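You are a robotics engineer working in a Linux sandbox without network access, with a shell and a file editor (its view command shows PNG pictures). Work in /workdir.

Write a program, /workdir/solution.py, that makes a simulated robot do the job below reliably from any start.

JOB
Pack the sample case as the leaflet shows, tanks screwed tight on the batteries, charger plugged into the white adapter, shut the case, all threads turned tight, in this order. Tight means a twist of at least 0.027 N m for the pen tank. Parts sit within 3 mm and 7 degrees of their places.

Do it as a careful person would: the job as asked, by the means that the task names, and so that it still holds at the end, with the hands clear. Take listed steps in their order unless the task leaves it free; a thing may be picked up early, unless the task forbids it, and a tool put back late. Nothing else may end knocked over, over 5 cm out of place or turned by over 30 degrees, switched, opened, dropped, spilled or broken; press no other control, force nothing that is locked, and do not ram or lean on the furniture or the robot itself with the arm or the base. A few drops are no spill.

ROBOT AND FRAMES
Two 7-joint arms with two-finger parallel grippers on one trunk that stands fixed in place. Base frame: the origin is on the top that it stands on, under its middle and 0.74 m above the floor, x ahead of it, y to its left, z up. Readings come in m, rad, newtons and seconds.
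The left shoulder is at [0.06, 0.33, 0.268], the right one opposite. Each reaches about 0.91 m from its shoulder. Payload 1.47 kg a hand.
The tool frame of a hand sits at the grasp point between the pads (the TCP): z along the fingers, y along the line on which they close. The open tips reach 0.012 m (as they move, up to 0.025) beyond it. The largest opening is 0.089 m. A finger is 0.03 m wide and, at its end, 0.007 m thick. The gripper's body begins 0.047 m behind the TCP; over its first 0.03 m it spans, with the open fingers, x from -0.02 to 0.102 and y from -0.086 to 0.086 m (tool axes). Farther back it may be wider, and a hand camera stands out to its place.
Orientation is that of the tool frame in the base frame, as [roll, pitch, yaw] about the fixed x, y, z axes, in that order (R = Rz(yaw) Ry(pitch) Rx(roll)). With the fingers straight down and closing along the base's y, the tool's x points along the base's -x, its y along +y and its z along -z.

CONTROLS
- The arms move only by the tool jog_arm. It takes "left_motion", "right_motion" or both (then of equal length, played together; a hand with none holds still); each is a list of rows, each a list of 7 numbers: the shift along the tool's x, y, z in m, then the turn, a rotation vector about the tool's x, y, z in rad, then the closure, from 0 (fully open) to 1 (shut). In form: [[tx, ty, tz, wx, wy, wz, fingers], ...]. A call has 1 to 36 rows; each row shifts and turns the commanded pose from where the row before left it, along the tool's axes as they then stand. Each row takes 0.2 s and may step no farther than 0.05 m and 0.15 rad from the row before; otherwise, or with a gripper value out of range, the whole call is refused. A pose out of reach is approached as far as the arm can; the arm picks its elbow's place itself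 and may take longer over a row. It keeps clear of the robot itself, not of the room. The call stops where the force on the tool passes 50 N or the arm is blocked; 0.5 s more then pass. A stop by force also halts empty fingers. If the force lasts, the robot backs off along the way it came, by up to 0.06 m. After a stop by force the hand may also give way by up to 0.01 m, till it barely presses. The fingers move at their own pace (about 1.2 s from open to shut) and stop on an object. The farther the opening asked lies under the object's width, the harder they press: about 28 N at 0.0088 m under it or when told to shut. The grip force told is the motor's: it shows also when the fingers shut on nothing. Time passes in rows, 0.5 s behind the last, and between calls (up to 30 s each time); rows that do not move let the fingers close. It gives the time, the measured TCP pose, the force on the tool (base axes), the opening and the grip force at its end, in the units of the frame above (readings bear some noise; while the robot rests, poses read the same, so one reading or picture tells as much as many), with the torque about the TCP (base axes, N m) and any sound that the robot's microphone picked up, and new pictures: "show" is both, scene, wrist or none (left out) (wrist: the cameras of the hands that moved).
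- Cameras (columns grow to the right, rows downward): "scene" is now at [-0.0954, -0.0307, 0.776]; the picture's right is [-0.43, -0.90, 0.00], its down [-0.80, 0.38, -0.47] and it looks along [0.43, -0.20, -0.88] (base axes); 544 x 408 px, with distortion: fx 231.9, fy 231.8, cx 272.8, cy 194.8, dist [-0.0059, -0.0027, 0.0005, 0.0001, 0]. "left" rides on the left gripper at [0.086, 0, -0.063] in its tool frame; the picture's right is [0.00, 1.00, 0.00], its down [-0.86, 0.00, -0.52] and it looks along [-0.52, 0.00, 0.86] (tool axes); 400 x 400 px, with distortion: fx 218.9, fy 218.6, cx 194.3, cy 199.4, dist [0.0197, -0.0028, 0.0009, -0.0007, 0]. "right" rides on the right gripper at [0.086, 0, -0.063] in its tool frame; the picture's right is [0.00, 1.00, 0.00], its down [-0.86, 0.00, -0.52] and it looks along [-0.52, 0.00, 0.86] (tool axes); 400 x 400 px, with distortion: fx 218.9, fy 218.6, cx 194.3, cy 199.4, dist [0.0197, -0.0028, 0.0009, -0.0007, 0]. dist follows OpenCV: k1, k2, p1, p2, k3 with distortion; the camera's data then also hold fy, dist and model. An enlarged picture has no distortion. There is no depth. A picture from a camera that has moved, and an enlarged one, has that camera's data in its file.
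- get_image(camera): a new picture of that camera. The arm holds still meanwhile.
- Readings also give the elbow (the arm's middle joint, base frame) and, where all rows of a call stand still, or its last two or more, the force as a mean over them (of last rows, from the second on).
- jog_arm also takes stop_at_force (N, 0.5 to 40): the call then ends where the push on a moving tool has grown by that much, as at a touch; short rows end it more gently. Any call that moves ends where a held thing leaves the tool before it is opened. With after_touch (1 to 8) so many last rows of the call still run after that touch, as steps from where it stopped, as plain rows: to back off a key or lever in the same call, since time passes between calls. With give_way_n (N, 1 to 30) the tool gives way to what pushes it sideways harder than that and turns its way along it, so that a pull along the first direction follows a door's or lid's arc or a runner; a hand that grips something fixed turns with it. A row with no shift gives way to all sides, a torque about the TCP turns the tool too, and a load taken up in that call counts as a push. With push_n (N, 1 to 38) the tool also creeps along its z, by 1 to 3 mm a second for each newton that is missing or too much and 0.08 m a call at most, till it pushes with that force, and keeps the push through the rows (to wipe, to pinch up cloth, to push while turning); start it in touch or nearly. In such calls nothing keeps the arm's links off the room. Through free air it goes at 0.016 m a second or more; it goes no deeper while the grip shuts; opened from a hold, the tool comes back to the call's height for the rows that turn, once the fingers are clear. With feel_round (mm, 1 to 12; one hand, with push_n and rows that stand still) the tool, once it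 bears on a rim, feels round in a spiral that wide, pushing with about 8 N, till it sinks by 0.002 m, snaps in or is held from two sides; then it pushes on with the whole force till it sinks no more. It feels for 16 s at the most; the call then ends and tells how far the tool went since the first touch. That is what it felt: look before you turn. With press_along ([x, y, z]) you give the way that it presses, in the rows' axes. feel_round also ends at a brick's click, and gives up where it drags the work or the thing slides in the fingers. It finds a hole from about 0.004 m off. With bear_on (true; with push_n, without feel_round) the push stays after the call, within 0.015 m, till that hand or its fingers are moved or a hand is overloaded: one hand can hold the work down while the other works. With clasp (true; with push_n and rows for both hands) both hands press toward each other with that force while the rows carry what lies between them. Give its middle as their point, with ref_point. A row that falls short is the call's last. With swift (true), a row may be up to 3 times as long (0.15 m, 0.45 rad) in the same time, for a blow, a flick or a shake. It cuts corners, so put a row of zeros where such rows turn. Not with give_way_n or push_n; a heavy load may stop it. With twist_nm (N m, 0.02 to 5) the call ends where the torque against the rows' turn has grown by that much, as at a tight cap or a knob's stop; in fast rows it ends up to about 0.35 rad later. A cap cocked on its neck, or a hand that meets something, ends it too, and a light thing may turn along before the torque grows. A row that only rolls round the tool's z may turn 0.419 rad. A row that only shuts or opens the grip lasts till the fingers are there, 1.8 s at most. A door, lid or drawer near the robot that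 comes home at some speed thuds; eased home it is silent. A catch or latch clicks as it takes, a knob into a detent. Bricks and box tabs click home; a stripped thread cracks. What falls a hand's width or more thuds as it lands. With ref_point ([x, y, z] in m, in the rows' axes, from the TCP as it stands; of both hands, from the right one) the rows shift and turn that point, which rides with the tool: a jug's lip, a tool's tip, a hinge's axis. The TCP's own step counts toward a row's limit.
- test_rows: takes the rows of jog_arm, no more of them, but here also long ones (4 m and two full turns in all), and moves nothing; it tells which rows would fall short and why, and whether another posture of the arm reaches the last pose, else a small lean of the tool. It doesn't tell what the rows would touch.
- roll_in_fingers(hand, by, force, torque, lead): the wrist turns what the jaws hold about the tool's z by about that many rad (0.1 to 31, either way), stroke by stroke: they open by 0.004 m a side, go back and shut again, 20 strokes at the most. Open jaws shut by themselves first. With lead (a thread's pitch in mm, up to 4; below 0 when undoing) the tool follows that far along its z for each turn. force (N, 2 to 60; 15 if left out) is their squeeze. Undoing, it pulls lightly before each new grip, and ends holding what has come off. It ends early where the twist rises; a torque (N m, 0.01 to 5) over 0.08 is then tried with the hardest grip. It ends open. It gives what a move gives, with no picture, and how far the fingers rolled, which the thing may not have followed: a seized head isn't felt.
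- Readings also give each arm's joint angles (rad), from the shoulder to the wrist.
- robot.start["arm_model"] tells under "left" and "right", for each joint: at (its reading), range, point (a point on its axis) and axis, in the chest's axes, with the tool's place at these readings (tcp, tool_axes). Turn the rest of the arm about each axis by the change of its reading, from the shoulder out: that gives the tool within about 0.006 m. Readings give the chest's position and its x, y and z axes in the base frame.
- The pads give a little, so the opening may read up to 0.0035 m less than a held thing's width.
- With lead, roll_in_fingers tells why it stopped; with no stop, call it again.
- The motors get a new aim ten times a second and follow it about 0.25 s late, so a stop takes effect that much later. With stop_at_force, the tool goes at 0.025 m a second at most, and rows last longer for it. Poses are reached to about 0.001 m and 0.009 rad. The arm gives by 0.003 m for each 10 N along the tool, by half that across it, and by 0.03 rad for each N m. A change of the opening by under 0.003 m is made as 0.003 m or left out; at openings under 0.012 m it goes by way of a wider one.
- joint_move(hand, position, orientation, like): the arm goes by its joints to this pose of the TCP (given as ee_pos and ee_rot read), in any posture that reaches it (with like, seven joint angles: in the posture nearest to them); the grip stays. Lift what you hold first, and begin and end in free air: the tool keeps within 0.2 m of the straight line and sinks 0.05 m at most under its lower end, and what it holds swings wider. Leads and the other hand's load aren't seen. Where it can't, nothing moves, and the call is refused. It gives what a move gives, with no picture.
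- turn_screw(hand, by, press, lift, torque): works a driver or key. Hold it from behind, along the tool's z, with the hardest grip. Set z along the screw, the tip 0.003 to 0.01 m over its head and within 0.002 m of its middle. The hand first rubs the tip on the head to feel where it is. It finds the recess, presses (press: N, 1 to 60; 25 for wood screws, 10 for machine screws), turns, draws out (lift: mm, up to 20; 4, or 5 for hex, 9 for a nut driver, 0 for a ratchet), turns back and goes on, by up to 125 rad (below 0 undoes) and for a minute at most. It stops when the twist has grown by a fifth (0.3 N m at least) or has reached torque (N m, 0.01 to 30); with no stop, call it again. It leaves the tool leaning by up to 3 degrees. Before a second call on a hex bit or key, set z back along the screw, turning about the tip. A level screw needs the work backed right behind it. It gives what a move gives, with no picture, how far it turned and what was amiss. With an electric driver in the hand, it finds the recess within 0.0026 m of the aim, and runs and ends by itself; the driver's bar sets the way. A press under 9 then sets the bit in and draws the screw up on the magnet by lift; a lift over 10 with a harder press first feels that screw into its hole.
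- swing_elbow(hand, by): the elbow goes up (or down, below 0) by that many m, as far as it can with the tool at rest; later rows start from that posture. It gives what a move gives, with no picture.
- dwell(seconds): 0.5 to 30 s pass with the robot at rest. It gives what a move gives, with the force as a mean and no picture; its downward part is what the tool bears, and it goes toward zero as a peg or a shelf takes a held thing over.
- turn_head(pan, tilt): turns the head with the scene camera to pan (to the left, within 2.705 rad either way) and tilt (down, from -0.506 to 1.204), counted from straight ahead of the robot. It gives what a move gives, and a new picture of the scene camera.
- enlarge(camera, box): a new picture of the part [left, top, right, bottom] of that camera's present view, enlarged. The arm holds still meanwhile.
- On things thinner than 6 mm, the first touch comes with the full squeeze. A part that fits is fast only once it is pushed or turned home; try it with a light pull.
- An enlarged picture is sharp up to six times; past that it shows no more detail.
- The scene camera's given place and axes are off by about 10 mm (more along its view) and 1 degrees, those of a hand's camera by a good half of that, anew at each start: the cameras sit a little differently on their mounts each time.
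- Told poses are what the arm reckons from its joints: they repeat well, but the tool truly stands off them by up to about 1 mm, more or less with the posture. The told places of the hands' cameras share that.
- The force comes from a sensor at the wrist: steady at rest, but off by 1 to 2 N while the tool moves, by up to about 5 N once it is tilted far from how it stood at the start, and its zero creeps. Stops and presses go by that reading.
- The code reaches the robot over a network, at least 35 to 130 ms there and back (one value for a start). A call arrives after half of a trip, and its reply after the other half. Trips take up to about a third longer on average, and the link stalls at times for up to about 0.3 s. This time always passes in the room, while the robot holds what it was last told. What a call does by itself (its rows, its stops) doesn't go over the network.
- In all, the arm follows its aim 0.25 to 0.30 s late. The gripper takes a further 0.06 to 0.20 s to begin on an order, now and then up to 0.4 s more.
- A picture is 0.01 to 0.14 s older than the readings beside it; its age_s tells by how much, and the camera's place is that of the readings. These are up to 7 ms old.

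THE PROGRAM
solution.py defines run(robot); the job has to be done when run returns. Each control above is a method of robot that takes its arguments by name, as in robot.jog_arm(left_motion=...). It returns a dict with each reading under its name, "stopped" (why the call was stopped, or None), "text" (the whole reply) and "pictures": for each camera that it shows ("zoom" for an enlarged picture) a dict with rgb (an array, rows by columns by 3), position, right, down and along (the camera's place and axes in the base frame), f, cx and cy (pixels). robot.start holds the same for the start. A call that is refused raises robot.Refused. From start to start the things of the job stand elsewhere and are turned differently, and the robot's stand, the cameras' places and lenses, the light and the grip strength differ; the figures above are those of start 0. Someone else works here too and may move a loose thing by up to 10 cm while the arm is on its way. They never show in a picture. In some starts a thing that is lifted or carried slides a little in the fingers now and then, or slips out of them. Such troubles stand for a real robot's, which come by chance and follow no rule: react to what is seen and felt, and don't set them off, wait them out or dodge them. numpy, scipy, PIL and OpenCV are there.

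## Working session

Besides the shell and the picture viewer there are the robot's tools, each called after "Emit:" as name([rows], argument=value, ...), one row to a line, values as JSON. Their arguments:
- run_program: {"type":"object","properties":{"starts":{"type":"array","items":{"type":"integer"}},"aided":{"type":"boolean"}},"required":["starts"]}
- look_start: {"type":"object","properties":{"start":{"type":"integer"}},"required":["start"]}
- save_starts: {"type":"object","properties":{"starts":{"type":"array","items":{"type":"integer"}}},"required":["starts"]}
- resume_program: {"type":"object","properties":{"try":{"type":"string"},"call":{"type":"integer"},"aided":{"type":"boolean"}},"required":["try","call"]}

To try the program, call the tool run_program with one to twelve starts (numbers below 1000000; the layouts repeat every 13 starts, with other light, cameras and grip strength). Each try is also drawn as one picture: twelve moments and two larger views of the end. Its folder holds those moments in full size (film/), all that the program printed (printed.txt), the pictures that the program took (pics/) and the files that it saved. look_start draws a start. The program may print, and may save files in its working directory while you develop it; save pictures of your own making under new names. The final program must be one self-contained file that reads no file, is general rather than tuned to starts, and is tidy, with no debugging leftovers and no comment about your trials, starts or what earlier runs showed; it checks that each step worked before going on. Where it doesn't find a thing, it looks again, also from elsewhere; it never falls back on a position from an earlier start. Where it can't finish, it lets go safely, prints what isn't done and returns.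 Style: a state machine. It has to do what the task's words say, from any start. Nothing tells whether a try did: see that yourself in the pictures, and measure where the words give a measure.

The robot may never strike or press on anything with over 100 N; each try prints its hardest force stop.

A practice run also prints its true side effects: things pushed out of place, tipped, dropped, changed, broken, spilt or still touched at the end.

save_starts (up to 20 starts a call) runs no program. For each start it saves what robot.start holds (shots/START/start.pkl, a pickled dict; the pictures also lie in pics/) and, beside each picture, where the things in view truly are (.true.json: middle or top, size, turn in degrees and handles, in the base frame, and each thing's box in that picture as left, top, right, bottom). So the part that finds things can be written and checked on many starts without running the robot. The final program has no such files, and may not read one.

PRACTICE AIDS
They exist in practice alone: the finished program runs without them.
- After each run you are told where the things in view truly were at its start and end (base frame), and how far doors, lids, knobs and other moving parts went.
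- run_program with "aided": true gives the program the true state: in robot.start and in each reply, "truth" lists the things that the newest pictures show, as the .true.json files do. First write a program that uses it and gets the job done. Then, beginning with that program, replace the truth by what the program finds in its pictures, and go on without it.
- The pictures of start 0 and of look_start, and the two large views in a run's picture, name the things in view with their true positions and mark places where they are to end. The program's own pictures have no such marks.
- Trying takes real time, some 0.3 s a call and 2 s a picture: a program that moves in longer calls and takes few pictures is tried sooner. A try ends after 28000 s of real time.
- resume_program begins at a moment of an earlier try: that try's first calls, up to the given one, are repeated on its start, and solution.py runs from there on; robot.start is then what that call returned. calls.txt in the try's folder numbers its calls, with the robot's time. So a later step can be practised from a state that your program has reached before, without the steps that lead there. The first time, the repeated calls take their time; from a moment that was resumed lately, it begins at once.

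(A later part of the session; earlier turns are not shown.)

Emit:
run_program(starts=[58,59,61,62,63,64], aided=true)

```text
start 58: the program ran to its end; ended at 1335 s after 848 calls; force stops 0; side effects: none; picture: runs/037_start58/film.png
truly, at the start (base frame, m): sample case middle [0.28, -0.251, 0.013], turned 115.0 degrees; white pen battery middle [0.301, -0.567, 0.02], turned 166.0 degrees; purple pen battery middle [0.253, -0.555, 0.02], turned 166.0 degrees; tobacco sample bottle middle [0.132, -0.577, 0.02], turned -104.0 degrees; menthol sample bottle middle [0.157, -0.48, 0.02], turned -104.0 degrees; vanilla sample bottle middle [0.12, -0.626, 0.02], turned -104.0 degrees; cherry sample bottle middle [0.145, -0.529, 0.02], turned -104.0 degrees; white mains adapter middle [0.162, 0.0, 0.02], turned 88.0 degrees; car adapter middle [0.161, 0.099, 0.02], turned 178.0 degrees; spare coil middle [0.227, 0.072, 0.02], turned 88.0 degrees; spare coil middle [0.228, 0.112, 0.02], turned 88.0 degrees; spare coil middle [0.23, 0.152, 0.02], turned 88.0 degrees; seal tin middle [0.317, 0.124, 0.014], turned 88.0 degrees; pen tank middle [0.358, 0.011, 0.02], turned 178.0 degrees; pen tank middle [0.308, 0.012, 0.02], turned 178.0 degrees; plug-in charger middle [0.236, -0.003, 0.02], turned 88.0 degrees
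truly, at the end (base frame, m): sample case middle [0.281, -0.251, 0.013], turned 115.0 degrees; tobacco sample bottle middle [0.287, -0.359, 0.026], turned -66.0 degrees; menthol sample bottle middle [0.271, -0.325, 0.026], turned -65.0 degrees; vanilla sample bottle middle [0.255, -0.29, 0.026], turned -65.0 degrees; cherry sample bottle middle [0.239, -0.255, 0.026], turned -65.0 degrees; spare coil middle [0.293, -0.127, 0.03], turned 23.0 degrees; spare coil middle [0.305, -0.151, 0.03], turned 23.0 degrees; spare coil middle [0.315, -0.173, 0.03], turned 23.0 degrees; seal tin middle [0.192, -0.181, 0.029], turned -21.0 degrees; pen tank middle [0.339, -0.226, 0.025], turned 25.0 degrees; pen tank middle [0.311, -0.24, 0.025], turned 25.0 degrees; plug-in charger middle [0.236, -0.208, 0.027], turned 115.0 degrees; parts board middle [0.192, -0.571, 0.009], turned 76.0 degrees

start 59: the program ran to its end; ended at 1156 s after 753 calls; force stops 0; side effects: none; picture: runs/037_start59/film.png
truly, at the start (base frame, m): sample case middle [0.3, -0.206, 0.013], turned 88.0 degrees; white pen battery middle [0.353, -0.453, 0.02], turned -175.0 degrees; purple pen battery middle [0.303, -0.458, 0.02], turned -175.0 degrees; tobacco sample bottle middle [0.198, -0.519, 0.02], turned -85.0 degrees; menthol sample bottle middle [0.188, -0.42, 0.02], turned -85.0 degrees; vanilla sample bottle middle [0.203, -0.569, 0.02], turned -85.0 degrees; cherry sample bottle middle [0.193, -0.469, 0.02], turned -85.0 degrees; white mains adapter middle [0.154, 0.009, 0.02], turned 96.0 degrees; car adapter middle [0.139, 0.107, 0.02], turned -174.0 degrees; seal tin middle [0.289, 0.154, 0.014], turned 96.0 degrees; pen tank middle [0.346, 0.048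, 0.02], turned -174.0 degrees; pen tank middle [0.296, 0.042, 0.02], turned -174.0 degrees; plug-in charger middle [0.228, 0.016, 0.02], turned 96.0 degrees; parts board middle [0.252, -0.494, 0.009], turned 95.0 degrees; sample case lid middle [0.178, -0.202, 0.112], turned to 100.0 degrees (shut 0.0, open 100.0); parts board middle [0.236, 0.093, 0.009], turned 96.0 degrees
truly, at the end (base frame, m): sample case middle [0.3, -0.206, 0.013], turned 88.0 degrees; tobacco sample bottle middle [0.258, -0.306, 0.026], turned -92.0 degrees; menthol sample bottle middle [0.259, -0.267, 0.026], turned -92.0 degrees; vanilla sample bottle middle [0.26, -0.23, 0.026], turned 90.0 degrees; pen tank middle [0.364, -0.21, 0.025], turned -2.0 degrees; parts board middle [0.251, -0.494, 0.009], turned 95.0 degrees; sample case leaflet middle [-0.051, -0.613, 0.133], turned 87.0 degrees
truly, parts that move: sample case lid turns from 0 (shut) to 100 (open) degrees: 100 at the start, -0 to 100 on the way, -0 at the end

start 61: the program ran to its end; ended at 2759 s after 1711 calls; force stops 0; side effects: none; picture: runs/037_start61/film.png
truly, at the start (base frame, m): sample case middle [0.301, -0.258, 0.013], turned 77.0 degrees; white pen battery middle [0.329, -0.518, 0.02], turned -156.0 degrees; purple pen battery middle [0.283, -0.538, 0.02], turned -156.0 degrees; tobacco sample bottle middle [0.203, -0.631, 0.02], turned -66.0 degrees; menthol sample bottle middle [0.162, -0.54, 0.02], turned -66.0 degrees; vanilla sample bottle middle [0.224, -0.676, 0.02], turned -66.0 degrees; cherry sample bottle middle [0.182, -0.585, 0.02], turned -66.0 degrees; white mains adapter middle [0.136, 0.028, 0.02], turned 82.0 degrees; car adapter middle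 [0.144, 0.127, 0.02], turned 172.0 degrees; spare coil middle [0.213, 0.133, 0.02], turned 82.0 degrees; spare coil middle [0.218, 0.173, 0.02], turned 82.0 degrees; seal tin middle [0.302, 0.137, 0.014], turned 82.0 degrees; pen tank middle [0.332, 0.02, 0.02], turned 172.0 degrees; pen tank middle [0.282, 0.027, 0.02], turned 172.0 degrees; plug-in charger middle [0.21, 0.018, 0.02], turned 82.0 degrees; sample case leaflet middle [-0.047, -0.612, 0.133], turned 86.0 degrees
truly, at the end (base frame, m): sample case middle [0.35, -0.299, 0.013], turned 71.0 degrees; tobacco sample bottle middle [0.281, -0.381, 0.026], turned -109.0 degrees; menthol sample bottle middle [0.293, -0.345, 0.026], turned -109.0 degrees; vanilla sample bottle middle [0.305, -0.31, 0.026], turned 70.0 degrees; cherry sample bottle middle [0.317, -0.274, 0.026], turned -109.0 degrees; white mains adapter middle [0.33, 0.24, 0.02], turned -130.0 degrees; spare coil middle [0.436, -0.243, 0.03], turned 144.0 degrees; spare coil middle [0.265, 0.142, 0.015], turned 79.0 degrees; seal tin middle [0.335, -0.187, 0.029], turned 64.0 degrees; pen tank middle [0.41, -0.322, 0.025], turned 161.0 degrees; pen tank middle [0.38, -0.312, 0.025], turned -19.0 degrees; plug-in charger middle [0.396, -0.136, 0.01], turned -1.0 degrees; parts board middle [0.246, -0.589, 0.009], turned 114.0 degrees; sample case leaflet middle [-0.047, -0.612, 0.133], turned 86.0 degrees
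truly, parts that move: sample case lid turns from 0 (shut) to 100 (open) degrees: 100 at the start, -0 to 100 on the way, -0 at the end

start 62: the program ran to its end; ended at 1072 s after 664 calls; force stops 0; side effects: none; picture: runs/037_start62/film.png
truly, at the start (base frame, m): sample case middle [0.296, -0.229, 0.013], turned 74.0 degrees; white pen battery middle [0.325, -0.518, 0.02], turned -157.0 degrees; purple pen battery middle [0.279, -0.537, 0.02], turned -157.0 degrees; tobacco sample bottle middle [0.196, -0.627, 0.02], turned -67.0 degrees; menthol sample bottle middle [0.158, -0.535, 0.02], turned -67.0 degrees; vanilla sample bottle middle [0.216, -0.673, 0.02], turned -67.0 degrees; cherry sample bottle middle [0.177, -0.581, 0.02], turned -67.0 degrees; white mains adapter middle [0.166, 0.027, 0.02], turned 68.0 degrees; car adapter middle [0.199, 0.12, 0.02], turned 158.0 degrees; spare coil middle [0.252, 0.073, 0.02], turned 68.0 degrees; spare coil middle [0.267, 0.11, 0.02], turned 68.0 degrees; spare coil middle [0.282, 0.147, 0.02], turned 68.0 degrees; seal tin middle [0.354, 0.09, 0.014], turned 68.0 degrees; pen tank middle [0.353, -0.03, 0.02], turned 158.0 degrees; pen tank middle [0.307, -0.011, 0.02], turned 158.0 degrees; plug-in charger middle [0.234, -0.001, 0.02], turned 68.0 degrees
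truly, at the end (base frame, m): sample case middle [0.296, -0.229, 0.013], turned 74.0 degrees; tobacco sample bottle middle [0.23, -0.314, 0.026], turned -106.0 degrees; menthol sample bottle middle [0.241, -0.278, 0.026], turned -106.0 degrees; vanilla sample bottle middle [0.252, -0.242, 0.026], turned 74.0 degrees; seal tin middle [0.277, -0.119, 0.029], turned 51.0 degrees; pen tank middle [0.357, -0.25, 0.025], turned -17.0 degrees; pen tank middle [0.326, -0.241, 0.025], turned -16.0 degrees; parts board middle [0.24, -0.587, 0.009], turned 113.0 degrees; sample case leaflet middle [-0.047, -0.618, 0.133], turned 92.0 degrees

start 63: the program ran to its end; ended at 1422 s after 866 calls; force stops 0; side effects: none; picture: runs/037_start63/film.png
truly, at the start (base frame, m): sample case middle [0.276, -0.28, 0.013], turned 85.0 degrees; white pen battery middle [0.334, -0.551, 0.02], turned -178.0 degrees; purple pen battery middle [0.284, -0.553, 0.02], turned -178.0 degrees; tobacco sample bottle middle [0.175, -0.608, 0.02], turned -88.0 degrees; menthol sample bottle middle [0.171, -0.508, 0.02], turned -88.0 degrees; vanilla sample bottle middle [0.176, -0.658, 0.02], turned -88.0 degrees; cherry sample bottle middle [0.173, -0.558, 0.02], turned -88.0 degrees; white mains adapter middle [0.156, -0.053, 0.02], turned 105.0 degrees; car adapter middle [0.126, 0.041, 0.02], turned -165.0 degrees; spare coil middle [0.197, 0.035, 0.02], turned 105.0 degrees; spare coil middle [0.187, 0.074, 0.02], turned 105.0 degrees; spare coil middle [0.176, 0.113, 0.02], turned 105.0 degrees; seal tin middle [0.268, 0.111, 0.014], turned 105.0 degrees; pen tank middle [0.34, 0.015, 0.02], turned -165.0 degrees; pen tank middle [0.291, 0.002, 0.02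], turned -165.0 degrees; plug-in charger middle [0.228, -0.034, 0.02], turned 105.0 degrees
truly, at the end (base frame, m): sample case middle [0.276, -0.28, 0.013], turned 85.0 degrees; tobacco sample bottle middle [0.229, -0.377, 0.026], turned -95.0 degrees; menthol sample bottle middle [0.232, -0.34, 0.026], turned 86.0 degrees; vanilla sample bottle middle [0.235, -0.301, 0.026], turned -95.0 degrees; pen tank middle [0.339, -0.287, 0.025], turned -5.0 degrees; pen tank middle [0.307, -0.285, 0.025], turned -4.0 degrees; parts board middle [0.23, -0.586, 0.009], turned 92.0 degrees; sample case leaflet middle [-0.029, -0.624, 0.133], turned 89.0 degrees

start 64: the program ran to its end; ended at 2163 s after 1494 calls; force stops 0; side effects: sc bottle vanilla on the floor; picture: runs/037_start64/film.png
truly, at the start (base frame, m): sample case middle [0.277, -0.243, 0.013], turned 90.0 degrees; white pen battery middle [0.285, -0.481, 0.02], turned -174.0 degrees; purple pen battery middle [0.235, -0.486, 0.02], turned -174.0 degrees; tobacco sample bottle middle [0.13, -0.549, 0.02], turned -84.0 degrees; menthol sample bottle middle [0.12, -0.449, 0.02], turned -84.0 degrees; vanilla sample bottle middle [0.135, -0.598, 0.02], turned -84.0 degrees; cherry sample bottle middle [0.125, -0.499, 0.02], turned -84.0 degrees; white mains adapter middle [0.14, -0.006, 0.02], turned 92.0 degrees; car adapter middle [0.132, 0.092, 0.02], turned -178.0 degrees; spare coil middle [0.199, 0.071, 0.02], turned 92.0 degrees; spare coil middle [0.198, 0.111, 0.02], turned 92.0 degrees; spare coil middle [0.196, 0.151, 0.02], turned 92.0 degrees; seal tin middle [0.285, 0.13, 0.014], turned 92.0 degrees; pen tank middle [0.335, 0.02, 0.02], turned -178.0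 degrees; pen tank middle [0.285, 0.018, 0.02], turned -178.0 degrees; plug-in charger middle [0.214, -0.003, 0.02], turned 92.0 degrees
truly, at the end (base frame, m): sample case middle [0.277, -0.243, 0.013], turned 90.0 degrees; tobacco sample bottle middle [0.239, -0.343, 0.026], turned -90.0 degrees; menthol sample bottle middle [0.239, -0.305, 0.026], turned -90.0 degrees; white mains adapter middle [0.331, 0.241, 0.02], turned 50.0 degrees; seal tin middle [0.227, -0.143, 0.029], turned 91.0 degrees; pen tank middle [0.341, -0.245, 0.025], turned 0.0 degrees; plug-in charger middle [0.219, -0.002, 0.019], turned 93.0 degrees; parts board middle [0.184, -0.523, 0.009], turned 96.0 degrees
```

```bash
cd /workdir; for s in 58 59 61 62 63 64; do echo "== $s"; grep -E "DROP|GIVE UP|RESULT|TROUBLE|pinpoint|detour" runs/037_start$s/log.txt | cut -c1-170; done
```

```text
== 58
DROPS {'tank 2': 0.9230181475554916, 'white adapter': 0.7629919367447654, 'brown bottle': 0.5828987994291005, 'tin': 0.7759892214985298, 'coil 2': 0.3768740271858039}
DROP tank 2  right [0.33 0.02 0.11] in case [0.16 0.22 0.08]
  TROUBLE the tank 2 slipped out of the right hand [call 160]
    v29 pinpoint [0.7  0.7  0.69 0.21] 0.7 [335.1   -4.73  11.1 ] [-0.04  1.   -0.01]
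    v29 detour right 0.01 [0.42 0.02 0.01] [-0. -1.  0.]
DROP white adapter  left [0.33 0.23 0.07] in case [0.25 0.42 0.04]
  TROUBLE the white adapter slipped out of the left hand [call 338]
    v54 pinpoint [0.98 0.98 0.98 0.94] 0.94 [365.11 247.36  15.09] [-0.84 -0.54 -0.01]
    v54 detour right 0.04 [0.35 0.25 0.01] [ 1. -0. -0.]
DROP brown bottle joined right [ 0.28 -0.49  0.08] in case [-0.1  -0.22  0.05]
  TROUBLE the brown bottle slipped out of the right hand [call 550]
    v87 pinpoint [0.79 0.79 0.44 0.18] 0.79 [ 338.12 -386.07   10.06] [-1.   -0.08 -0.  ]
    v87 detour right 0.02 [ 0.36 -0.39  0.01] [-0.71 -0.71  0.  ]
  TROUBLE the left hand did not get hold of the tin [call 628]
    v98 pinpoint [0.78 0.72 0.7  0.69] 0.7 [268.57  48.27  12.59] [ 0.22 -0.03  0.98]
DROP tin joined left [ 0.2  -0.14  0.07] in case [-0.02  0.13  0.04]
  TROUBLE the tin slipped out of the left hand [call 658]
    v103 pinpoint [0.88 0.86 0.85 0.85] 0.88 [155.87 -72.77   8.48] [-0.11 -0.03 -0.99]
    v103 detour right 0.03 [ 0.16 -0.07  0.02] [ 0.  0. -1.]
    v105 detour left 0.03 [ 0.21 -0.07  0.02] [ 1. -0. -0.]
RESULT [] True
== 59
DROPS {'purple battery': 0.8927144047745414, 'white adapter': 0.6028749905325409, 'yellow bottle': 0.4702931167452725, 'tin': 0.06707157331201163, 'coil 3': 0.41983651459
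DROP purple battery joined right [ 0.34 -0.03  0.09] in case [0.03 0.18 0.07]
  TROUBLE the purple battery slipped out of the right hand [call 212]
    v38 pinpoint [0.83 0.16 0.14 0.11] 0.83 [338.99 -16.46  27.92] [-0.02  1.   -0.08]
DROP white adapter  left [0.25 0.07 0.07] in case [-0.06  0.27  0.04]
  TROUBLE the white adapter slipped out of the left hand [call 305]
    v52 pinpoint [0.95 0.95 0.9  0.9 ] 0.9 [282.07 125.45  19.64] [-0.81  0.59 -0.01]
    v52 detour left 0.04 [0.4  0.15 0.01] [ 0. -1. -0.]
DROP yellow bottle joined right [ 0.31 -0.41  0.09] in case [ 0.02 -0.2   0.06]
  TROUBLE the yellow bottle slipped out of the right hand [call 471]
    v73 pinpoint [0.73 0.73 0.73 0.4 ] 0.73 [ 243.46 -455.59   14.31] [-0.9   0.43 -0.  ]
DROP tin joined left [0.3  0.13 0.07] in case [-0.01  0.33  0.04]
  TROUBLE the tin slipped out of the left hand [call 577]
    v92 pinpoint [0.7  0.69 0.69 0.52] 0.7 [299.98  86.37  20.51] [-0.01  1.    0.05]
DROP coil 3 joined right [0.26 0.12 0.08] in case [-0.05  0.32  0.05]
  TROUBLE the coil 3 slipped out of the right hand [call 686]
    v111 pinpoint [0.63 0.46 0.3  0.22] 0.63 [256.2  118.26  14.84] [-0.  0.  1.]
RESULT [] True
== 61
DROPS {'tank 1': 0.6383807718785509, 'charger': 0.5650602220259803, 'yellow bottle': 0.09078916896697642, 'coil 1': 0.34782393027026604, 'coil 3': 0.8982128439308795}
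DROP tank 1  right [0.32 0.   0.06] in case [-0.04  0.26  0.04]
  TROUBLE the tank 1 slipped out of the right hand [call 78]
    v15 pinpoint [0.68 0.66 0.64 0.47] 0.68 [282.89 -75.6    8.43] [ 0.99 -0.13  0.01]
  TROUBLE the tank's thread did not take [call 165]
  TROUBLE the tank's thread did not take [call 193]
  TROUBLE the tank's thread did not take [call 230]
  TROUBLE the case is not where it was [call 268]
  TROUBLE the tank's thread did not take [call 365]
  TROUBLE the left hand is caught [call 367]
  TROUBLE the tank's thread did not take [call 395]
  TROUBLE the tank's thread did not take [call 437]
  TROUBLE the tank's thread did not take [call 459]
  TROUBLE the tank's thread did not take [call 502]
DROP charger  right [0.22 0.04 0.07] in case [-0.23  0.28  0.04]
  TROUBLE the charger slipped out of the right hand [call 618]
    v118 pinpoint [0.86 0.86 0.85 0.57] 0.86 [253.8   61.49  12.89] [ 0.3  -0.95 -0.  ]
    v118 detour right 0.01 [ 0.27 -0.07  0.01] [-1.  0. -0.]
    v120 detour right 0.04 [ 0.3  -0.07  0.01] [ 1. -0. -0.]
  TROUBLE the right hand did not get hold of the charger [call 664]
    v124 pinpoint [0.68 0.68 0.67 0.45] 0.68 [281.84 -70.94  10.65] [-1.   -0.01  0.01]
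    v124 detour left 0.04 [ 0.36 -0.07  0.01] [-1.  0.  0.]
    v126 detour right 0.04 [ 0.42 -0.04  0.01] [ 0. -1. -0.]
  TROUBLE the right hand did not get hold of the charger [call 715]
    v130 pinpoint [0.8  0.44 0.41 0.25] 0.8 [370.2  -70.66   9.44] [-1.    0.01 -0.  ]
    v130 detour left 0.01 [ 0.36 -0.08  0.01] [-0.71 -0.71 -0.  ]
    v132 detour right 0.04 [0.4  0.02 0.01] [-0. -1. -0.]
  TROUBLE the right hand did not get hold of the charger [call 760]
    v138 pinpoint [0.73 0.67 0.64 0.44] 0.73 [364.85 -72.84   8.03] [-0.72 -0.69 -0.01]
    v138 detour right 0.04 [ 0.38 -0.07  0.01] [ 1. -0. -0.]
  TROUBLE the right hand did not get hold of the charger [call 808]
    v144 pinpoint [0.69 0.69 0.69 0.41] 0.69 [362.57 -76.53   9.05] [-0.71 -0.7   0.  ]
    v144 detour left 0.01 [ 0.39 -0.14  0.01] [-0. -1. -0.]
    v146 detour right 0.04 [ 0.38 -0.07  0.01] [-1.  0. -0.]
  TROUBLE the right hand did not get hold of the charger [call 868]
    v150 pinpoint [0.94 0.92 0.91 0.5 ] 0.94 [ 388.75 -132.69   10.37] [-0.01 -1.   -0.  ]
    v150 detour right 0.01 [ 0.4  -0.13  0.01] [1. 0. 0.]
    v152 detour right 0.04 [ 0.38 -0.07  0.01] [-1.  0. -0.]
  TROUBLE the right hand did not get hold of the charger [call 909]
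GIVE UP charger
DROP yellow bottle joined right [ 0.25 -0.64  0.08] in case [ 0.01 -0.36  0.05]
  TROUBLE the yellow bottle slipped out of the right hand [call 989]
    v166 pinpoint [0.91 0.91 0.9  0.55] 0.91 [ 249.11 -622.28   13.12] [-0.59 -0.81  0.01]
DROP coil 1 joined left [ 0.25 -0.02  0.11] in case [-0.19  0.23  0.09]
  TROUBLE the coil 1 slipped out of the left hand [call 1130]
    v190 pinpoint [0.52 0.52 0.46 0.45] 0.52 [225.84 -22.79  10.26] [-0.98  0.21 -0.05]
    v190 detour left 0.02 [ 0.2  -0.05  0.01] [ 1. -0.  0.]
    v192 detour right 0.01 [ 0.21 -0.05 -0.  ] [-0.  0.  1.]
  TROUBLE the coil 2 slipped out of the right hand [call 1225]
    v205 pinpoint [0.66 0.66 0.57 0.21] 0.66 [368.96   9.24   6.37] [ 0.98 -0.14 -0.11]
    v205 detour right 0.01 [ 0.39  0.01 -0.  ] [-0.  0.  1.]
DROP coil 3 joined right [0.26 0.14 0.07] in case [-0.22  0.39  0.05]
  TROUBLE the coil 3 slipped out of the right hand [call 1319]
    v216 pinpoint [0.22 0.19 0.17 0.16] 0.22 [269.09 144.83  13.14] [-0.41 -0.27  0.87]
  TROUBLE the coil 3 is not made out where it seemed to be [call 1339]
    v221 pinpoint [0.38 0.23 0.18 0.14] 0.38 [265.04 143.29  13.81] [-0.01 -0.16  0.99]
  TROUBLE the coil 3 is not made out where it seemed to be [call 1369]
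    v231 pinpoint [0.08 0.08 0.03 0.03] 0.08 [ 277.05 -260.06   45.84] [ 0.95 -0.31  0.04]
  TROUBLE the coil 3 is not made out where it seemed to be [call 1434]
    v241 pinpoint [0.2  0.14 0.07 0.07] 0.2 [ 243.54 -366.15   16.67] [-0.77  0.26  0.58]
  TROUBLE the coil 3 is not made out where it seemed to be [call 1519]
    v251 pinpoint [0.25 0.2  0.17 0.16] 0.25 [261.84 142.33   5.81] [0.35 0.1  0.93]
  TROUBLE the coil 3 is not made out where it seemed to be [call 1591]
    v261 pinpoint [0.1  0.08 0.04 0.03] 0.1 [ 273.88 -280.08   17.35] [-0.13  0.11  0.98]
  TROUBLE the coil 3 is not made out where it seemed to be [call 1657]
GIVE UP coil 3
RESULT ['charger', 'coil 3'] True
== 62
DROPS {'purple battery': 0.19005772536828625, 'charger': 0.5237309392939978, 'yellow bottle': 0.4848055330328127, 'tin': 0.16383003275509767, 'coil 2': 0.1852821122722557
DROP purple battery joined right [ 0.34 -0.17  0.11] in case [0.02 0.07 0.08]
  TROUBLE the purple battery slipped out of the right hand [call 213]
    v38 pinpoint [0.82 0.45 0.37 0.15] 0.82 [ 338.75 -161.43   32.37] [ 0.12  0.99 -0.  ]
DROP charger  left [0.29 0.09 0.06] in case [-0.1   0.31  0.04]
  TROUBLE the charger slipped out of the left hand [call 319]
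    v54 pinpoint [0.81 0.8  0.79 0.74] 0.81 [391.89 158.63   8.02] [ 1.    0.01 -0.07]
DROP yellow bottle joined right [ 0.24 -0.65  0.08] in case [ 0.06 -0.42  0.05]
  TROUBLE the yellow bottle slipped out of the right hand [call 429]
    v71 pinpoint [0.82 0.82 0.49 0.19] 0.82 [ 277.01 -664.96   13.09] [ 1.   -0.05 -0.  ]
RESULT [] True
== 63
DROPS {'white battery': 0.20211587254342445, 'charger': 0.07366131530408737, 'green bottle': 0.5335911696135818, 'coil 1': 0.04684737057349175, 'coil 3': 0.67986979001681
DROP white battery joined right [ 0.36 -0.11  0.09] in case [0.07 0.18 0.06]
  TROUBLE the white battery slipped out of the right hand [call 135]
    v25 pinpoint [0.84 0.55 0.44 0.19] 0.84 [361.12 -96.04  21.37] [-0.01  0.98 -0.18]
DROP charger joined left [0.31 0.14 0.09] in case [0.   0.42 0.06]
  TROUBLE the charger slipped out of the left hand [call 347]
    v59 pinpoint [0.84 0.24 0.21 0.14] 0.84 [330.73 128.88  41.28] [-0.01  0.   -1.  ]
DROP green bottle joined right [ 0.23 -0.35  0.08] in case [-0.04 -0.07  0.05]
  TROUBLE the green bottle slipped out of the right hand [call 472]
    v80 pinpoint [0.85 0.85 0.47 0.29] 0.85 [ 238.11 -379.31   31.57] [-0.97  0.12 -0.2 ]
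DROP coil 1 joined left [ 0.27 -0.08  0.09] in case [-0.02  0.2   0.07]
  TROUBLE the coil 1 slipped out of the left hand [call 588]
    v101 pinpoint [0.72 0.61 0.47 0.47] 0.72 [ 311.59 -108.      7.08] [-0.86  0.5  -0.05]
    v101 detour right 0.01 [ 0.31 -0.11 -0.  ] [-0.  0.  1.]
DROP coil 3 joined right [ 0.34 -0.14  0.09] in case [0.06 0.15 0.06]
  TROUBLE the coil 3 slipped out of the right hand [call 714]
    v124 pinpoint [0.68 0.67 0.67 0.53] 0.68 [ 368.56 -128.55    7.4 ] [ 0.92  0.37 -0.1 ]
    v124 detour left 0.01 [ 0.37 -0.12 -0.  ] [-0.  0.  1.]
RESULT [] True
== 64
DROPS {'tank 1': 0.10455379408448451, 'white adapter': 0.40802704277658275, 'yellow bottle': 0.1573747220686429, 'coil 1': 0.26302194577633875, 'coil 3': 0.17909865171595
DROP tank 1  right [0.33 0.02 0.11] in case [0.06 0.26 0.08]
  TROUBLE the tank 1 slipped out of the right hand [call 71]
    v15 pinpoint [0.74 0.73 0.35 0.35] 0.74 [ 359.44 -103.74    7.11] [ 0.75 -0.67 -0.  ]
    v15 detour right 0.01 [ 0.39 -0.08  0.01] [-1.  0.  0.]
DROP white adapter  left [0.17 0.01 0.07] in case [-0.1   0.26  0.04]
  TROUBLE the white adapter slipped out of the left hand [call 330]
    v54 pinpoint [0.92 0.85 0.58 0.58] 0.92 [178.68  -1.53  18.32] [ 0.48 -0.88 -0.02]
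  TROUBLE the left hand did not get hold of the charger [call 380]
    v62 pinpoint [0.3  0.27 0.24 0.21] 0.3 [ 262.48 -186.06   37.87] [ 0.96 -0.01  0.27]
  TROUBLE the charger is not made out where it seemed to be [call 413]
    v67 pinpoint [0.28 0.23 0.18 0.18] 0.28 [328.79  31.29  32.82] [-0.05 -0.22  0.97]
  TROUBLE the charger is not made out where it seemed to be [call 444]
    v72 pinpoint [0.39 0.31 0.28 0.2 ] 0.39 [ 325.57 -297.49   40.34] [-0.64 -0.48 -0.6 ]
  TROUBLE the charger is not made out where it seemed to be [call 476]
    v77 pinpoint [0.32 0.26 0.22 0.12] 0.32 [ 323.63 -171.05   30.97] [0.57 0.05 0.82]
  TROUBLE the charger is not made out where it seemed to be [call 506]
    v87 pinpoint [0.64 0.64 0.34 0.3 ] 0.64 [221.71  -2.2   18.34] [-0.98 -0.04 -0.18]
    v87 detour right 0.04 [ 0.27 -0.07  0.01] [-1. -0.  0.]
  TROUBLE the right hand did not get hold of the charger [call 600]
GIVE UP charger
DROP yellow bottle joined right [ 0.29 -0.47  0.11] in case [ 0.01 -0.23  0.08]
  TROUBLE the yellow bottle slipped out of the right hand [call 680]
    v108 pinpoint [0.1  0.07 0.06 0.04] 0.1 [284.68   2.97  21.09] [ 0.2  -0.95  0.22]
  TROUBLE the yellow bottle is not made out where it seemed to be [call 745]
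    v118 pinpoint [0.03 0.03 0.01 0.01] 0.03 [288.01 -32.09  25.38] [ 0.37 -0.01 -0.93]
  TROUBLE the yellow bottle is not made out where it seemed to be [call 817]
    v128 pinpoint [0.06 0.06 0.05 0.04] 0.06 [185.89 108.37  45.11] [ 0.34  0.21 -0.92]
  TROUBLE the yellow bottle is not made out where it seemed to be [call 897]
    v138 pinpoint [0.13 0.09 0.06 0.04] 0.13 [ 353.42 -357.09   51.03] [-0.03  0.   -1.  ]
  TROUBLE the yellow bottle is not made out where it seemed to be [call 962]
  TROUBLE not found: yellow bottle [call 1025]
  TROUBLE not found: yellow bottle [call 1091]
GIVE UP yellow bottle
  TROUBLE the tin slipped out of the left hand [call 1195]
    v172 pinpoint [0.83 0.81 0.74 0.73] 0.73 [280.01 132.25  12.88] [0.22 0.01 0.98]
  TROUBLE the tin is not where it was [call 1221]
    v176 pinpoint [0.84 0.82 0.8  0.78] 0.82 [233.55 114.6   14.23] [ 0.1  -0.02  0.99]
DROP coil 1 joined right [ 0.34 -0.13  0.08] in case [0.06 0.12 0.05]
  TROUBLE the coil 1 slipped out of the right hand [call 1287]
    v187 pinpoint [0.62 0.33 0.32 0.31] 0.62 [ 338.77 -126.95   36.24] [-0.02 -0.    1.  ]
DROP coil 3 joined right [0.3  0.04 0.09] in case [0.02 0.28 0.06]
  TROUBLE the coil 3 slipped out of the right hand [call 1393]
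    v201 pinpoint [0.55 0.53 0.51 0.49] 0.55 [413.32  12.13   7.52] [-0.89 -0.45 -0.07]
    v201 detour left 0.01 [0.42 0.02 0.01] [-0.71 -0.71  0.  ]
    v203 detour left 0.01 [ 0.42  0.01 -0.  ] [-0.  0.  1.]
RESULT ['charger', 'yellow bottle'] True
```

```bash
cd /workdir; sed -n 18,150p runs/037_start61/log.txt | cut -c1-190
```

```text
    v10 find coil 1 [0.86 0.82 0.82 0.79 0.77]
    v10 find coil 2 [0.82 0.82 0.79 0.7  0.3 ]
    v10 find coil 3 [0.82 0.79 0.3  0.23 0.22]
FIND_LID  [call 49, t 53, real 209]
    v11 lid at 100.0 0.8
PICK tank 1 [call 61, t 101, real 266]
    v11 pick tank 1 right 0 1.81
    v12 resting tank 1 0.82 [-1.17  0.2   0.   -0.07  0.01 -0.2 ]
HAND_OVER tank 1 [call 74, t 120, real 291]
DROP tank 1  right [0.32 0.   0.06] in case [-0.04  0.26  0.04]
  TROUBLE the tank 1 slipped out of the right hand [call 78]
RECOVER tank 1 [call 78, t 125, real 300]
SEARCH tank 1 [call 78, t 125, real 300]
    v13 find tank 1 [0.66 0.32 0.32 0.19 0.18]
PINPOINT tank 1 [call 88, t 137, real 322]
    v15 pinpoint [0.68 0.66 0.64 0.47] 0.68 [282.89 -75.6    8.43] [ 0.99 -0.13  0.01]
PICK tank 1 [call 96, t 149, real 345]
    v15 pick tank 1 right 2 3.01
    v16 resting tank 1 0.8 [-2.06  0.23  0.    0.14  1.08  0.51]
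HAND_OVER tank 1 [call 107, t 175, real 379]
    v17    still 0.89 [-0.69 -0.04  0.11  0.01  0.1  -0.02]
    v17 held tank 1 0.89 0.86 [-0.3  -0.12  0.63 -0.04  0.1  -0.11]
        true pen tank [-1.36 -0.9   0.56] tilt 55 vs 54.81
    v18    still 0.3 [-0.55 -0.36  0.8   0.18  0.46 -0.43]
    v18    slid 0.82 [-2.59 -0.98  1.85  0.11 -0.24 -0.17]
    v18 sight tank 1 0.82 [ 1.02  3.03 -1.16  0.24 -0.15  0.13]
    v18    adopted -2.69 -0.24
    v19    still 0.94 [-0.34  0.1   0.14 -0.08 -0.22 -0.  ]
    v19 held tank 1 0.94 0.94 [-0.28  0.25  0.37 -0.35 -0.22  0.24]
        true pen tank [ 1.11 -0.76  1.34] tilt 55 vs 54.96
PICK white battery [call 127, t 206, real 432]
    v19 pick white battery right 2 3.43
    v20 resting white battery 0.87 [ 0.17  0.42  0.   -0.06 -0.03  0.05]
START_THREAD white battery [call 138, t 223, real 463]
    v21    still 0.85 [ 0.36 -0.04  0.11 -0.05 -1.4   0.06]
    v21 held white battery 0.85 0.91 [ 0.23 -0.11  0.16 -0.07 -1.41 -0.08]
        true white pen ba [-0.38 -0.51  1.27] tilt 52 vs 55.19
    v22    still 1.0 [-0.1  -0.09  0.28 -0.04 -0.22 -0.  ]
    v22 held tank 1 1.0 0.91 [-0.   -0.07  0.35 -0.14 -0.22  0.09]
        true pen tank [ 1.06 -0.79  0.79] tilt 55 vs 54.9
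    v23    still 0.85 [ 0.22  0.02 -0.06 -0.06 -1.47  0.06]
    v23 held white battery 0.85 0.89 [ 0.01  0.03  0.16 -0.07 -1.48 -0.09]
        true white pen ba [-0.48 -0.14  1.29] tilt 52 vs 55.18
    v25    still 0.84 [-0.43 -1.17  1.37  0.47 -2.9  -0.56]
    v25 sight white battery 0.84 [ 0.83  0.11  0.18  2.9  -0.57  0.47]
    v25    adopted 0.09 -2.91
    v25    still 0.74 [ 0.04 -0.94 -0.02 -1.75  1.37  0.07]
    v25 sight tank 1 0.74 [-1.41  0.51 -0.62  1.75  0.73 -1.16]
    v25 misfit [-22.36  -0.97   1.52] [ 0.04 -2.52  1.34]
    v26    still 1.0 [-0.13 -0.02  0.31 -0.03 -0.19 -0.  ]
    v26 held tank 1 1.0 0.91 [ 0.   -0.    0.38 -0.1  -0.2   0.05]
        true pen tank [ 0.92 -1.06  1.35] tilt 52 vs 52.47
    v27    still 0.84 [ 0.49 -0.06 -1.01 -0.02 -0.35  0.03]
    v27 held white battery 0.84 0.88 [-0.35  0.1  -1.    0.06 -0.36  0.18]
        true white pen ba [ 0.66 -0.14 -0.27] tilt 52 vs 52.28
    v29    still 0.75 [ 0.37 -0.44  0.35  0.19 -0.1  -0.6 ]
    v29 sight white battery 0.75 [ 0.1  -0.32 -0.36  0.1  -0.29  0.56]
    v29    still 0.67 [-1.24 -0.54  0.48 -0.63  2.28 -0.02]
    v29 sight tank 1 0.67 [-1.02 -0.32 -0.36  0.64  1.41 -1.79]
    v29    adopted -1.06 2.29
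    v29 misfit [-21.5   -0.35  -0.51] [ 0.   -0.27  0.87]
    v29 touch True [ 1.15 -0.14 -0.48] [ 1.7 -0.8 -3. ]
    v29 turned [-4.51 -0.67 -0.61] [0.5 4.6 0.4] [-0.23  0.12 -0.18]
    v29 pulled -3.1 [-0.89 -1.04 -0.18] [ 1.6  1.6 -1.9]
    v29 pulled -1.15 [ 0.39 -0.38 -0.22] [ 1.9 -0.4 -2.5]
    v29 pulled 0.88 [ 1.24 -0.41  0.39] [ 3.2 -1.7 -3.8]
  TROUBLE the tank's thread did not take [call 165]
RECOVER white battery [call 165, t 257, real 533]
START_THREAD white battery [call 167, t 260, real 538]
    v30    still 0.91 [ 0.86 -0.14 -0.68 -0.   -0.64 -0.  ]
    v30 held white battery 0.91 0.92 [ 0.12 -0.16 -0.94 -0.02 -0.65 -0.25]
        true white pen ba [ 0.62  0.09 -1.08] tilt 55 vs 54.96
    v31    still 0.74 [-1.21 -0.05  2.29 -0.02  0.75  0.01]
    v31 held tank 1 0.74 0.6 [ 0.69  0.32  2.33 -0.58  0.76  0.44]
        true pen tank [-0.46 -0.51  0.14] tilt 55 vs 54.57
    v32    still 0.86 [ 0.75 -0.04 -0.89 -0.   -0.14  0.  ]
    v32 held white battery 0.86 0.91 [-0.05  0.05 -1.13  0.   -0.14 -0.03]
        true white pen ba [ 0.71 -0.16 -0.26] tilt 55 vs 54.84
    v34    still 0.73 [ 0.24 -1.04  0.07  0.16 -0.07 -0.51]
    v34 sight white battery 0.73 [ 0.75 -0.24 -0.06  0.07 -0.23  0.49]
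    v34    still 0.1 [ 0.21 -0.01 -0.33  0.02  1.26 -0.06]
    v34    slid 0.72 [-0.33 -2.04  0.6  -0.49 -2.46 -0.15]
    v34 sight tank 1 0.72 [ 2.83 -1.28  0.99  0.49 -1.26  2.11]
    v34    adopted 2.8 -2.47
    v34 misfit [-21.04   2.59   0.79] [ 0.01  0.21 -2.43]
    v35    still 0.77 [-0.14 -0.16  0.82 -0.03 -0.56 -0.01]
    v35 held tank 1 0.77 0.78 [ 0.14 -0.1   0.9  -0.2  -0.57  0.15]
        true pen tank [-0.   -1.03  0.97] tilt 55 vs 54.51
    v36    still 0.86 [ 0.79 -0.07 -0.86 -0.   -0.15  0.  ]
    v36 held white battery 0.86 0.91 [-0.    0.   -1.13  0.01 -0.15  0.  ]
        true white pen ba [ 0.71 -0.17 -0.26] tilt 55 vs 54.84
    v38    still 0.77 [ 0.38 -0.66  0.26  0.45 -0.1  -0.98]
    v38 sight white battery 0.77 [ 0.09 -0.37 -0.26  0.1  -0.57  0.91]
    v38    still 0.72 [ 0.46 -2.45  1.08 -1.06 -0.96 -0.01]
    v38 sight tank 1 0.72 [ 0.51 -1.63  0.55  1.06 -0.54  0.79]
    v38 misfit [-22.22   0.79   0.44] [ 0.01  0.21 -1.01]
    v38 touch True [-0.33 -0.47 -0.62] [ 1.7 -0.8 -3.2]
    v38 turned [-5.1  -1.51 -0.81] [ 2.1  4.5 -0.1] [-0.28  0.05 -0.1 ]
    v38 pulled -2.47 [-1.37 -1.37 -0.03] [ 2.7  1.1 -2.4]
    v38 pulled -1.28 [-0.43 -1.17 -0.01] [ 3.3 -0.4 -2.7]
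    v38 pulled 0.98 [ 0.76 -0.95  0.12] [ 3.6 -2.5 -3.4]
  TROUBLE the tank's thread did not take [call 193]
RECOVER white battery [call 193, t 294, real 609]
PUT_DOWN white battery [call 195, t 298, real 615]
    v39    still 0.9 [ 0.86 -0.07 -0.7  -0.01 -0.58 -0.  ]
    v39 held white battery 0.9 0.81 [ 0.11 -0.01 -0.96 -0.04 -0.58 -0.16]
        true white pen ba [ 1.28 -0.64 -1.42] tilt 90 vs 89.84
PICK white battery [call 204, t 315, real 652]
    v39 pick white battery right 2 2.89
    v40 resting white battery 0.89 [-0.34 -0.34  0.    0.01  0.    0.11]
START_THREAD white battery [call 212, t 325, real 668]
    v41    still 0.8 [ 0.13 -0.08  0.02 -0.02 -0.36  0.03]
    v41 held white battery 0.8 0.9 [ 0.08  0.1   0.01  0.16 -0.37  0.45]
        true white pen ba [-0.05  0.22  0.62] tilt 55 vs 54.89
    v42    still 0.94 [-0.14 -0.12  0.36  0.03  0.01  0.  ]
    v42 held tank 1 0.94 0.89 [ 0.1  -0.23  0.37  0.2   0.01 -0.14]
        true pen tank [ 0.55 -1.    0.48] tilt 55 vs 54.88
    v43    still 0.81 [ 0.09 -0.01 -0.06 -0.02 -0.32  0.02]
    v43 held white battery 0.81 0.85 [-0.   -0.01 -0.03  0.02 -0.32  0.01]
        true white pen ba [ 0.23 -0.67  0.48] tilt 55 vs 54.89
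    v45    still 0.77 [-0.04 -0.81  0.8   0.13 -0.11 -0.53]
    v45 sight white battery 0.77 [ 0.51  0.16 -0.72  0.11 -0.22  0.5 ]
    v45    still 0.77 [-0.72 -1.21 -0.1  -0.98  1.27 -0.08]
    v45 sight tank 1 0.77 [-0.56 -0.04  0.25  0.97  0.78 -1.01]
    v45 misfit [-22.06  -1.05  -0.93] [-0.   -0.03  1.27]
    v45 touch True [ 0.44  0.08 -0.84] [ 2.1 -0.6 -3.3]
    v45 turned [-4.61 -0.85 -0.39] [0.4 3.6 0.5] [-0.29  0.16 -0.26]
    v45 pulled -2.66 [-0.77 -0.7  -0.3 ] [ 1.3  0.5 -1.1]
    v45 pulled -1.8 [-0.32 -0.77 -0.01] [ 1.3 -0.3 -1.8]
    v45 pulled 1.39 [ 0.76 -0.46 -0.1 ] [ 1.7 -3.4 -2.9]
  TROUBLE the tank's thread did not take [call 230]
RECOVER white battery [call 230, t 352, real 733]
START_THREAD white battery [call 232, t 355, real 739]
```

View /workdir/runs/037_start61/film.png

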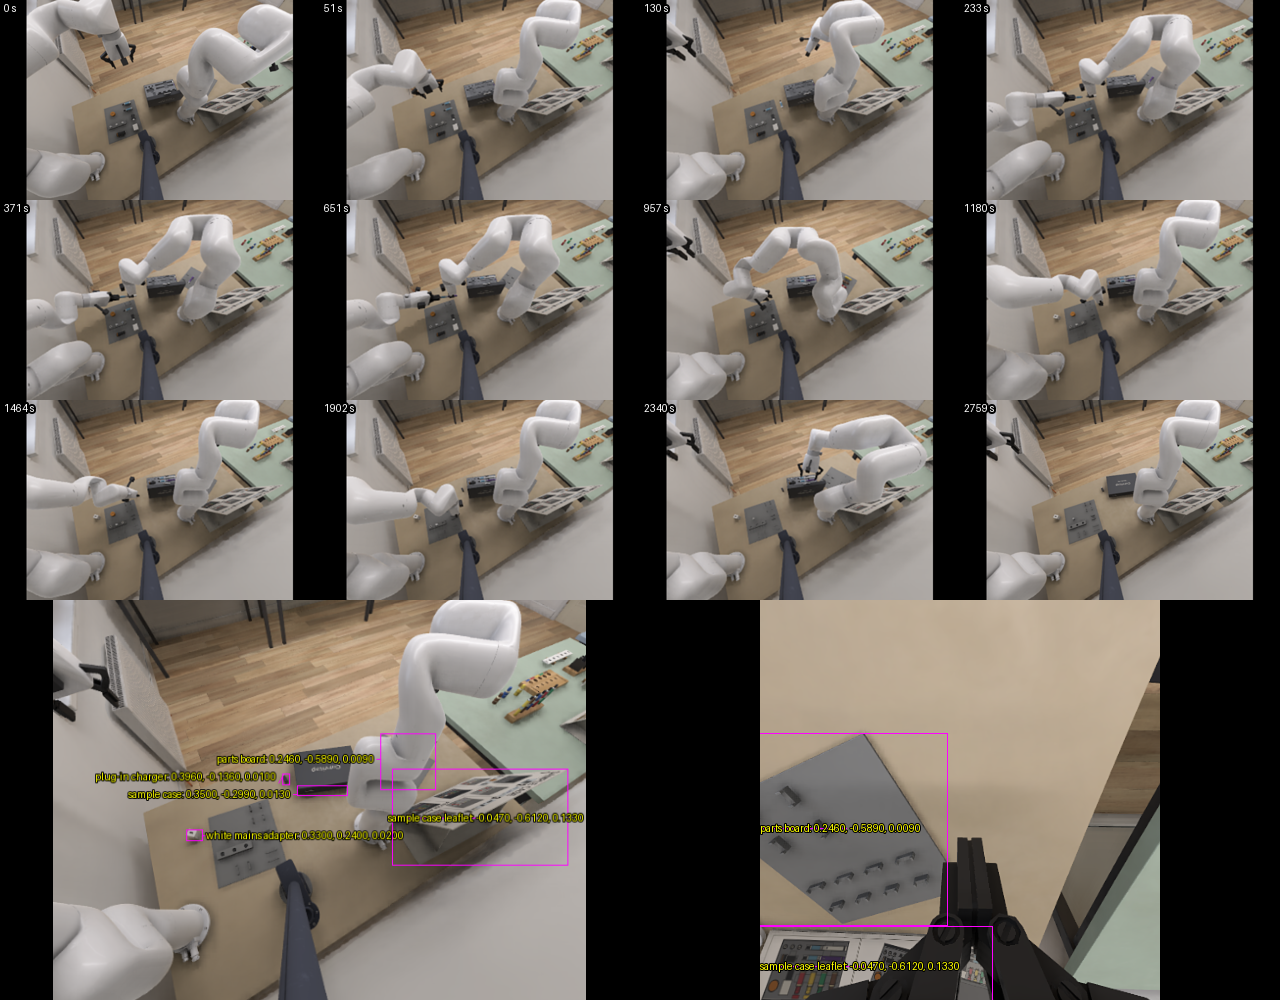

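```bash
cd /workdir && for f in runs/03[2467]_start*/log.txt; do echo "$f $(grep -E 'pick (white|purple) battery|touch |turned |pulled |did not take' $f | sed -E 's/ +v[0-9]+ //; s/pick (white|purple) battery right ([0-9]) .*/| g\2/; s/touch True \[ *([-0-9.]+).*/t\1/; s/turned \[ *([-0-9.]+).*/u\1/; s/pulled ([-0-9.]+) \[ *([-0-9.]+).*/\1@\2/; s/.*did not take.*/FAIL/' | tr '\n' ' ' | cut -c1-330)"; done | sed 's/runs.//; s/.log.txt//'
```

```text
032_start39 | g0 t0.82 u-1.82 2.12@0.91 | g0 t-0.14 u-2.47 1.16@0.55 2.6@1.05 
032_start40 | g0 t0.58 u-1.73 2.58@1.51 | g0 t0.93 u-1.65 2.12@1.35 
032_start41 | g2 t0.84 u-0.39 2.64@3.57 | g2 | g2 t2.14 u0.43 3.07@4.36 | g2 
032_start43 | g0 t0.74 u-1.7 2.63@1.63 | g0 t1.01 u-1.18 2.5@2.01 
032_start44 | g0 t0.48 u-1.88 2.52@1.38 | g0 t1.96 u-0.38 1.61@2.56 
032_start45 | g0 t1.17 u-1.44 1.5@1.77 | g0 t0.44 u-1.48 2.54@1.38 
032_start47 | g0 t1.05 u-0.43 2.97@2.26 | g0 t1.49 u-0.66 2.03@2.32 
032_start50 | g0 t1.2 u-0.78 1.8@2.55 | g0 t1.33 u-0.18 2.24@3.25 
034_start41 | g2 t1.05 u-0.35 3.18@3.35 | g2 t1.1 u-0.73 2.2@3. 
034_start42 | g0 t1.17 u-1.18 1.48@1.79 | g0 t0.99 u-0.54 2.51@2.51 
034_start46 | g0 t-0.16 u-2.12 3.07@0.97 | g0 t0.17 u-1.33 3.09@2.2 
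034_start47 | g0 t0.85 u-1.38 3.16@1.69 | g0 t1.2 u-0.16 2.42@2.15 
034_start48 | g0 t0.99 u-0.36 3.46@2.74 | g0 t1.66 u0.08 2.34@2.88 
034_start49 | g0 t0.34 u-1.09 2.57@2.32 | g0 t0.58 u-0.43 3.96@3.12 
034_start51 | g0 t0.42 u-1.69 2.05@1.48 | g0 t1.03 u-0.3 2.8@2.61 
034_start60 | g0 t0.24 u-1.37 2.23@1.27 | g0 t-0.2 u-1.84 1.81@0.88 
036_start52 | g0 t1.2 u-1.17 2.43@2.07 | g0 t0.45 u-2.03 1.87@1.32 pick purple battery left 2 3.18 
036_start53 | g0 t0.38 u-2.5 0.65@0.92 3.2@1.56 | g0 t0.82 u-2.62 0.1@0.86 2.54@1.61 
036_start54 | g2 t3.32 t-0.39 u-2.38 1.61@1.04 | g2 
036_start55 | g0 t1.34 u-0.58 2.79@2.47 | g0 t1.13 u-0.43 3.45@2.8 
036_start56 | g0 t1.29 u-1.59 1.44@1.97 
036_start57 | g0 | g0 t0.07 u-0.93 3.71@2.82 | g0 t0.63 u0.12 4.1@3.46 
037_start58 | g0 t0.06 u-1.47 2.67@1.45 | g0 t2.22 u-1.7 1.97@1.12 
037_start59 | g0 t0.74 u-1.02 2.66@1.58 | g0 t0.79 u-1.26 2.57@2.22 | g0 
037_start61 | g2 t1.15 u-4.51 -3.1@-0.89 -1.15@0.39 0.88@1.24 FAIL t-0.33 u-5.1 -2.47@-1.37 -1.28@-0.43 0.98@0.76 FAIL | g2 t0.44 u-4.61 -2.66@-0.77 -1.8@-0.32 1.39@0.76 FAIL t2.88 t0.5 u-4.81 -2.36@-0.68 -0.22@0.5 1.73@1.28 | g2 t1.53 u-3.86 -2.25@0.01 -1.61@0.59 0.51@1.54 FAIL t1.42 u-3.78 -2.69@-0.46 -1.16@0.83 0.42@2. FAIL | g2 t1. u-3.
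037_start62 | g0 t1.74 u0.73 2.94@3.64 | g0 t0.67 u-0.51 2.65@2.75 pick purple battery left 2 3.17 
037_start63 | g0 t1.25 u-0.37 2.98@2.88 | g0 | g0 t0.75 u-0.47 2.37@2.25 
037_start64 | g0 t1.58 u-0.2 2.91@2.59 | g0 t1.03 u-0.72 2.83@2.26 
```

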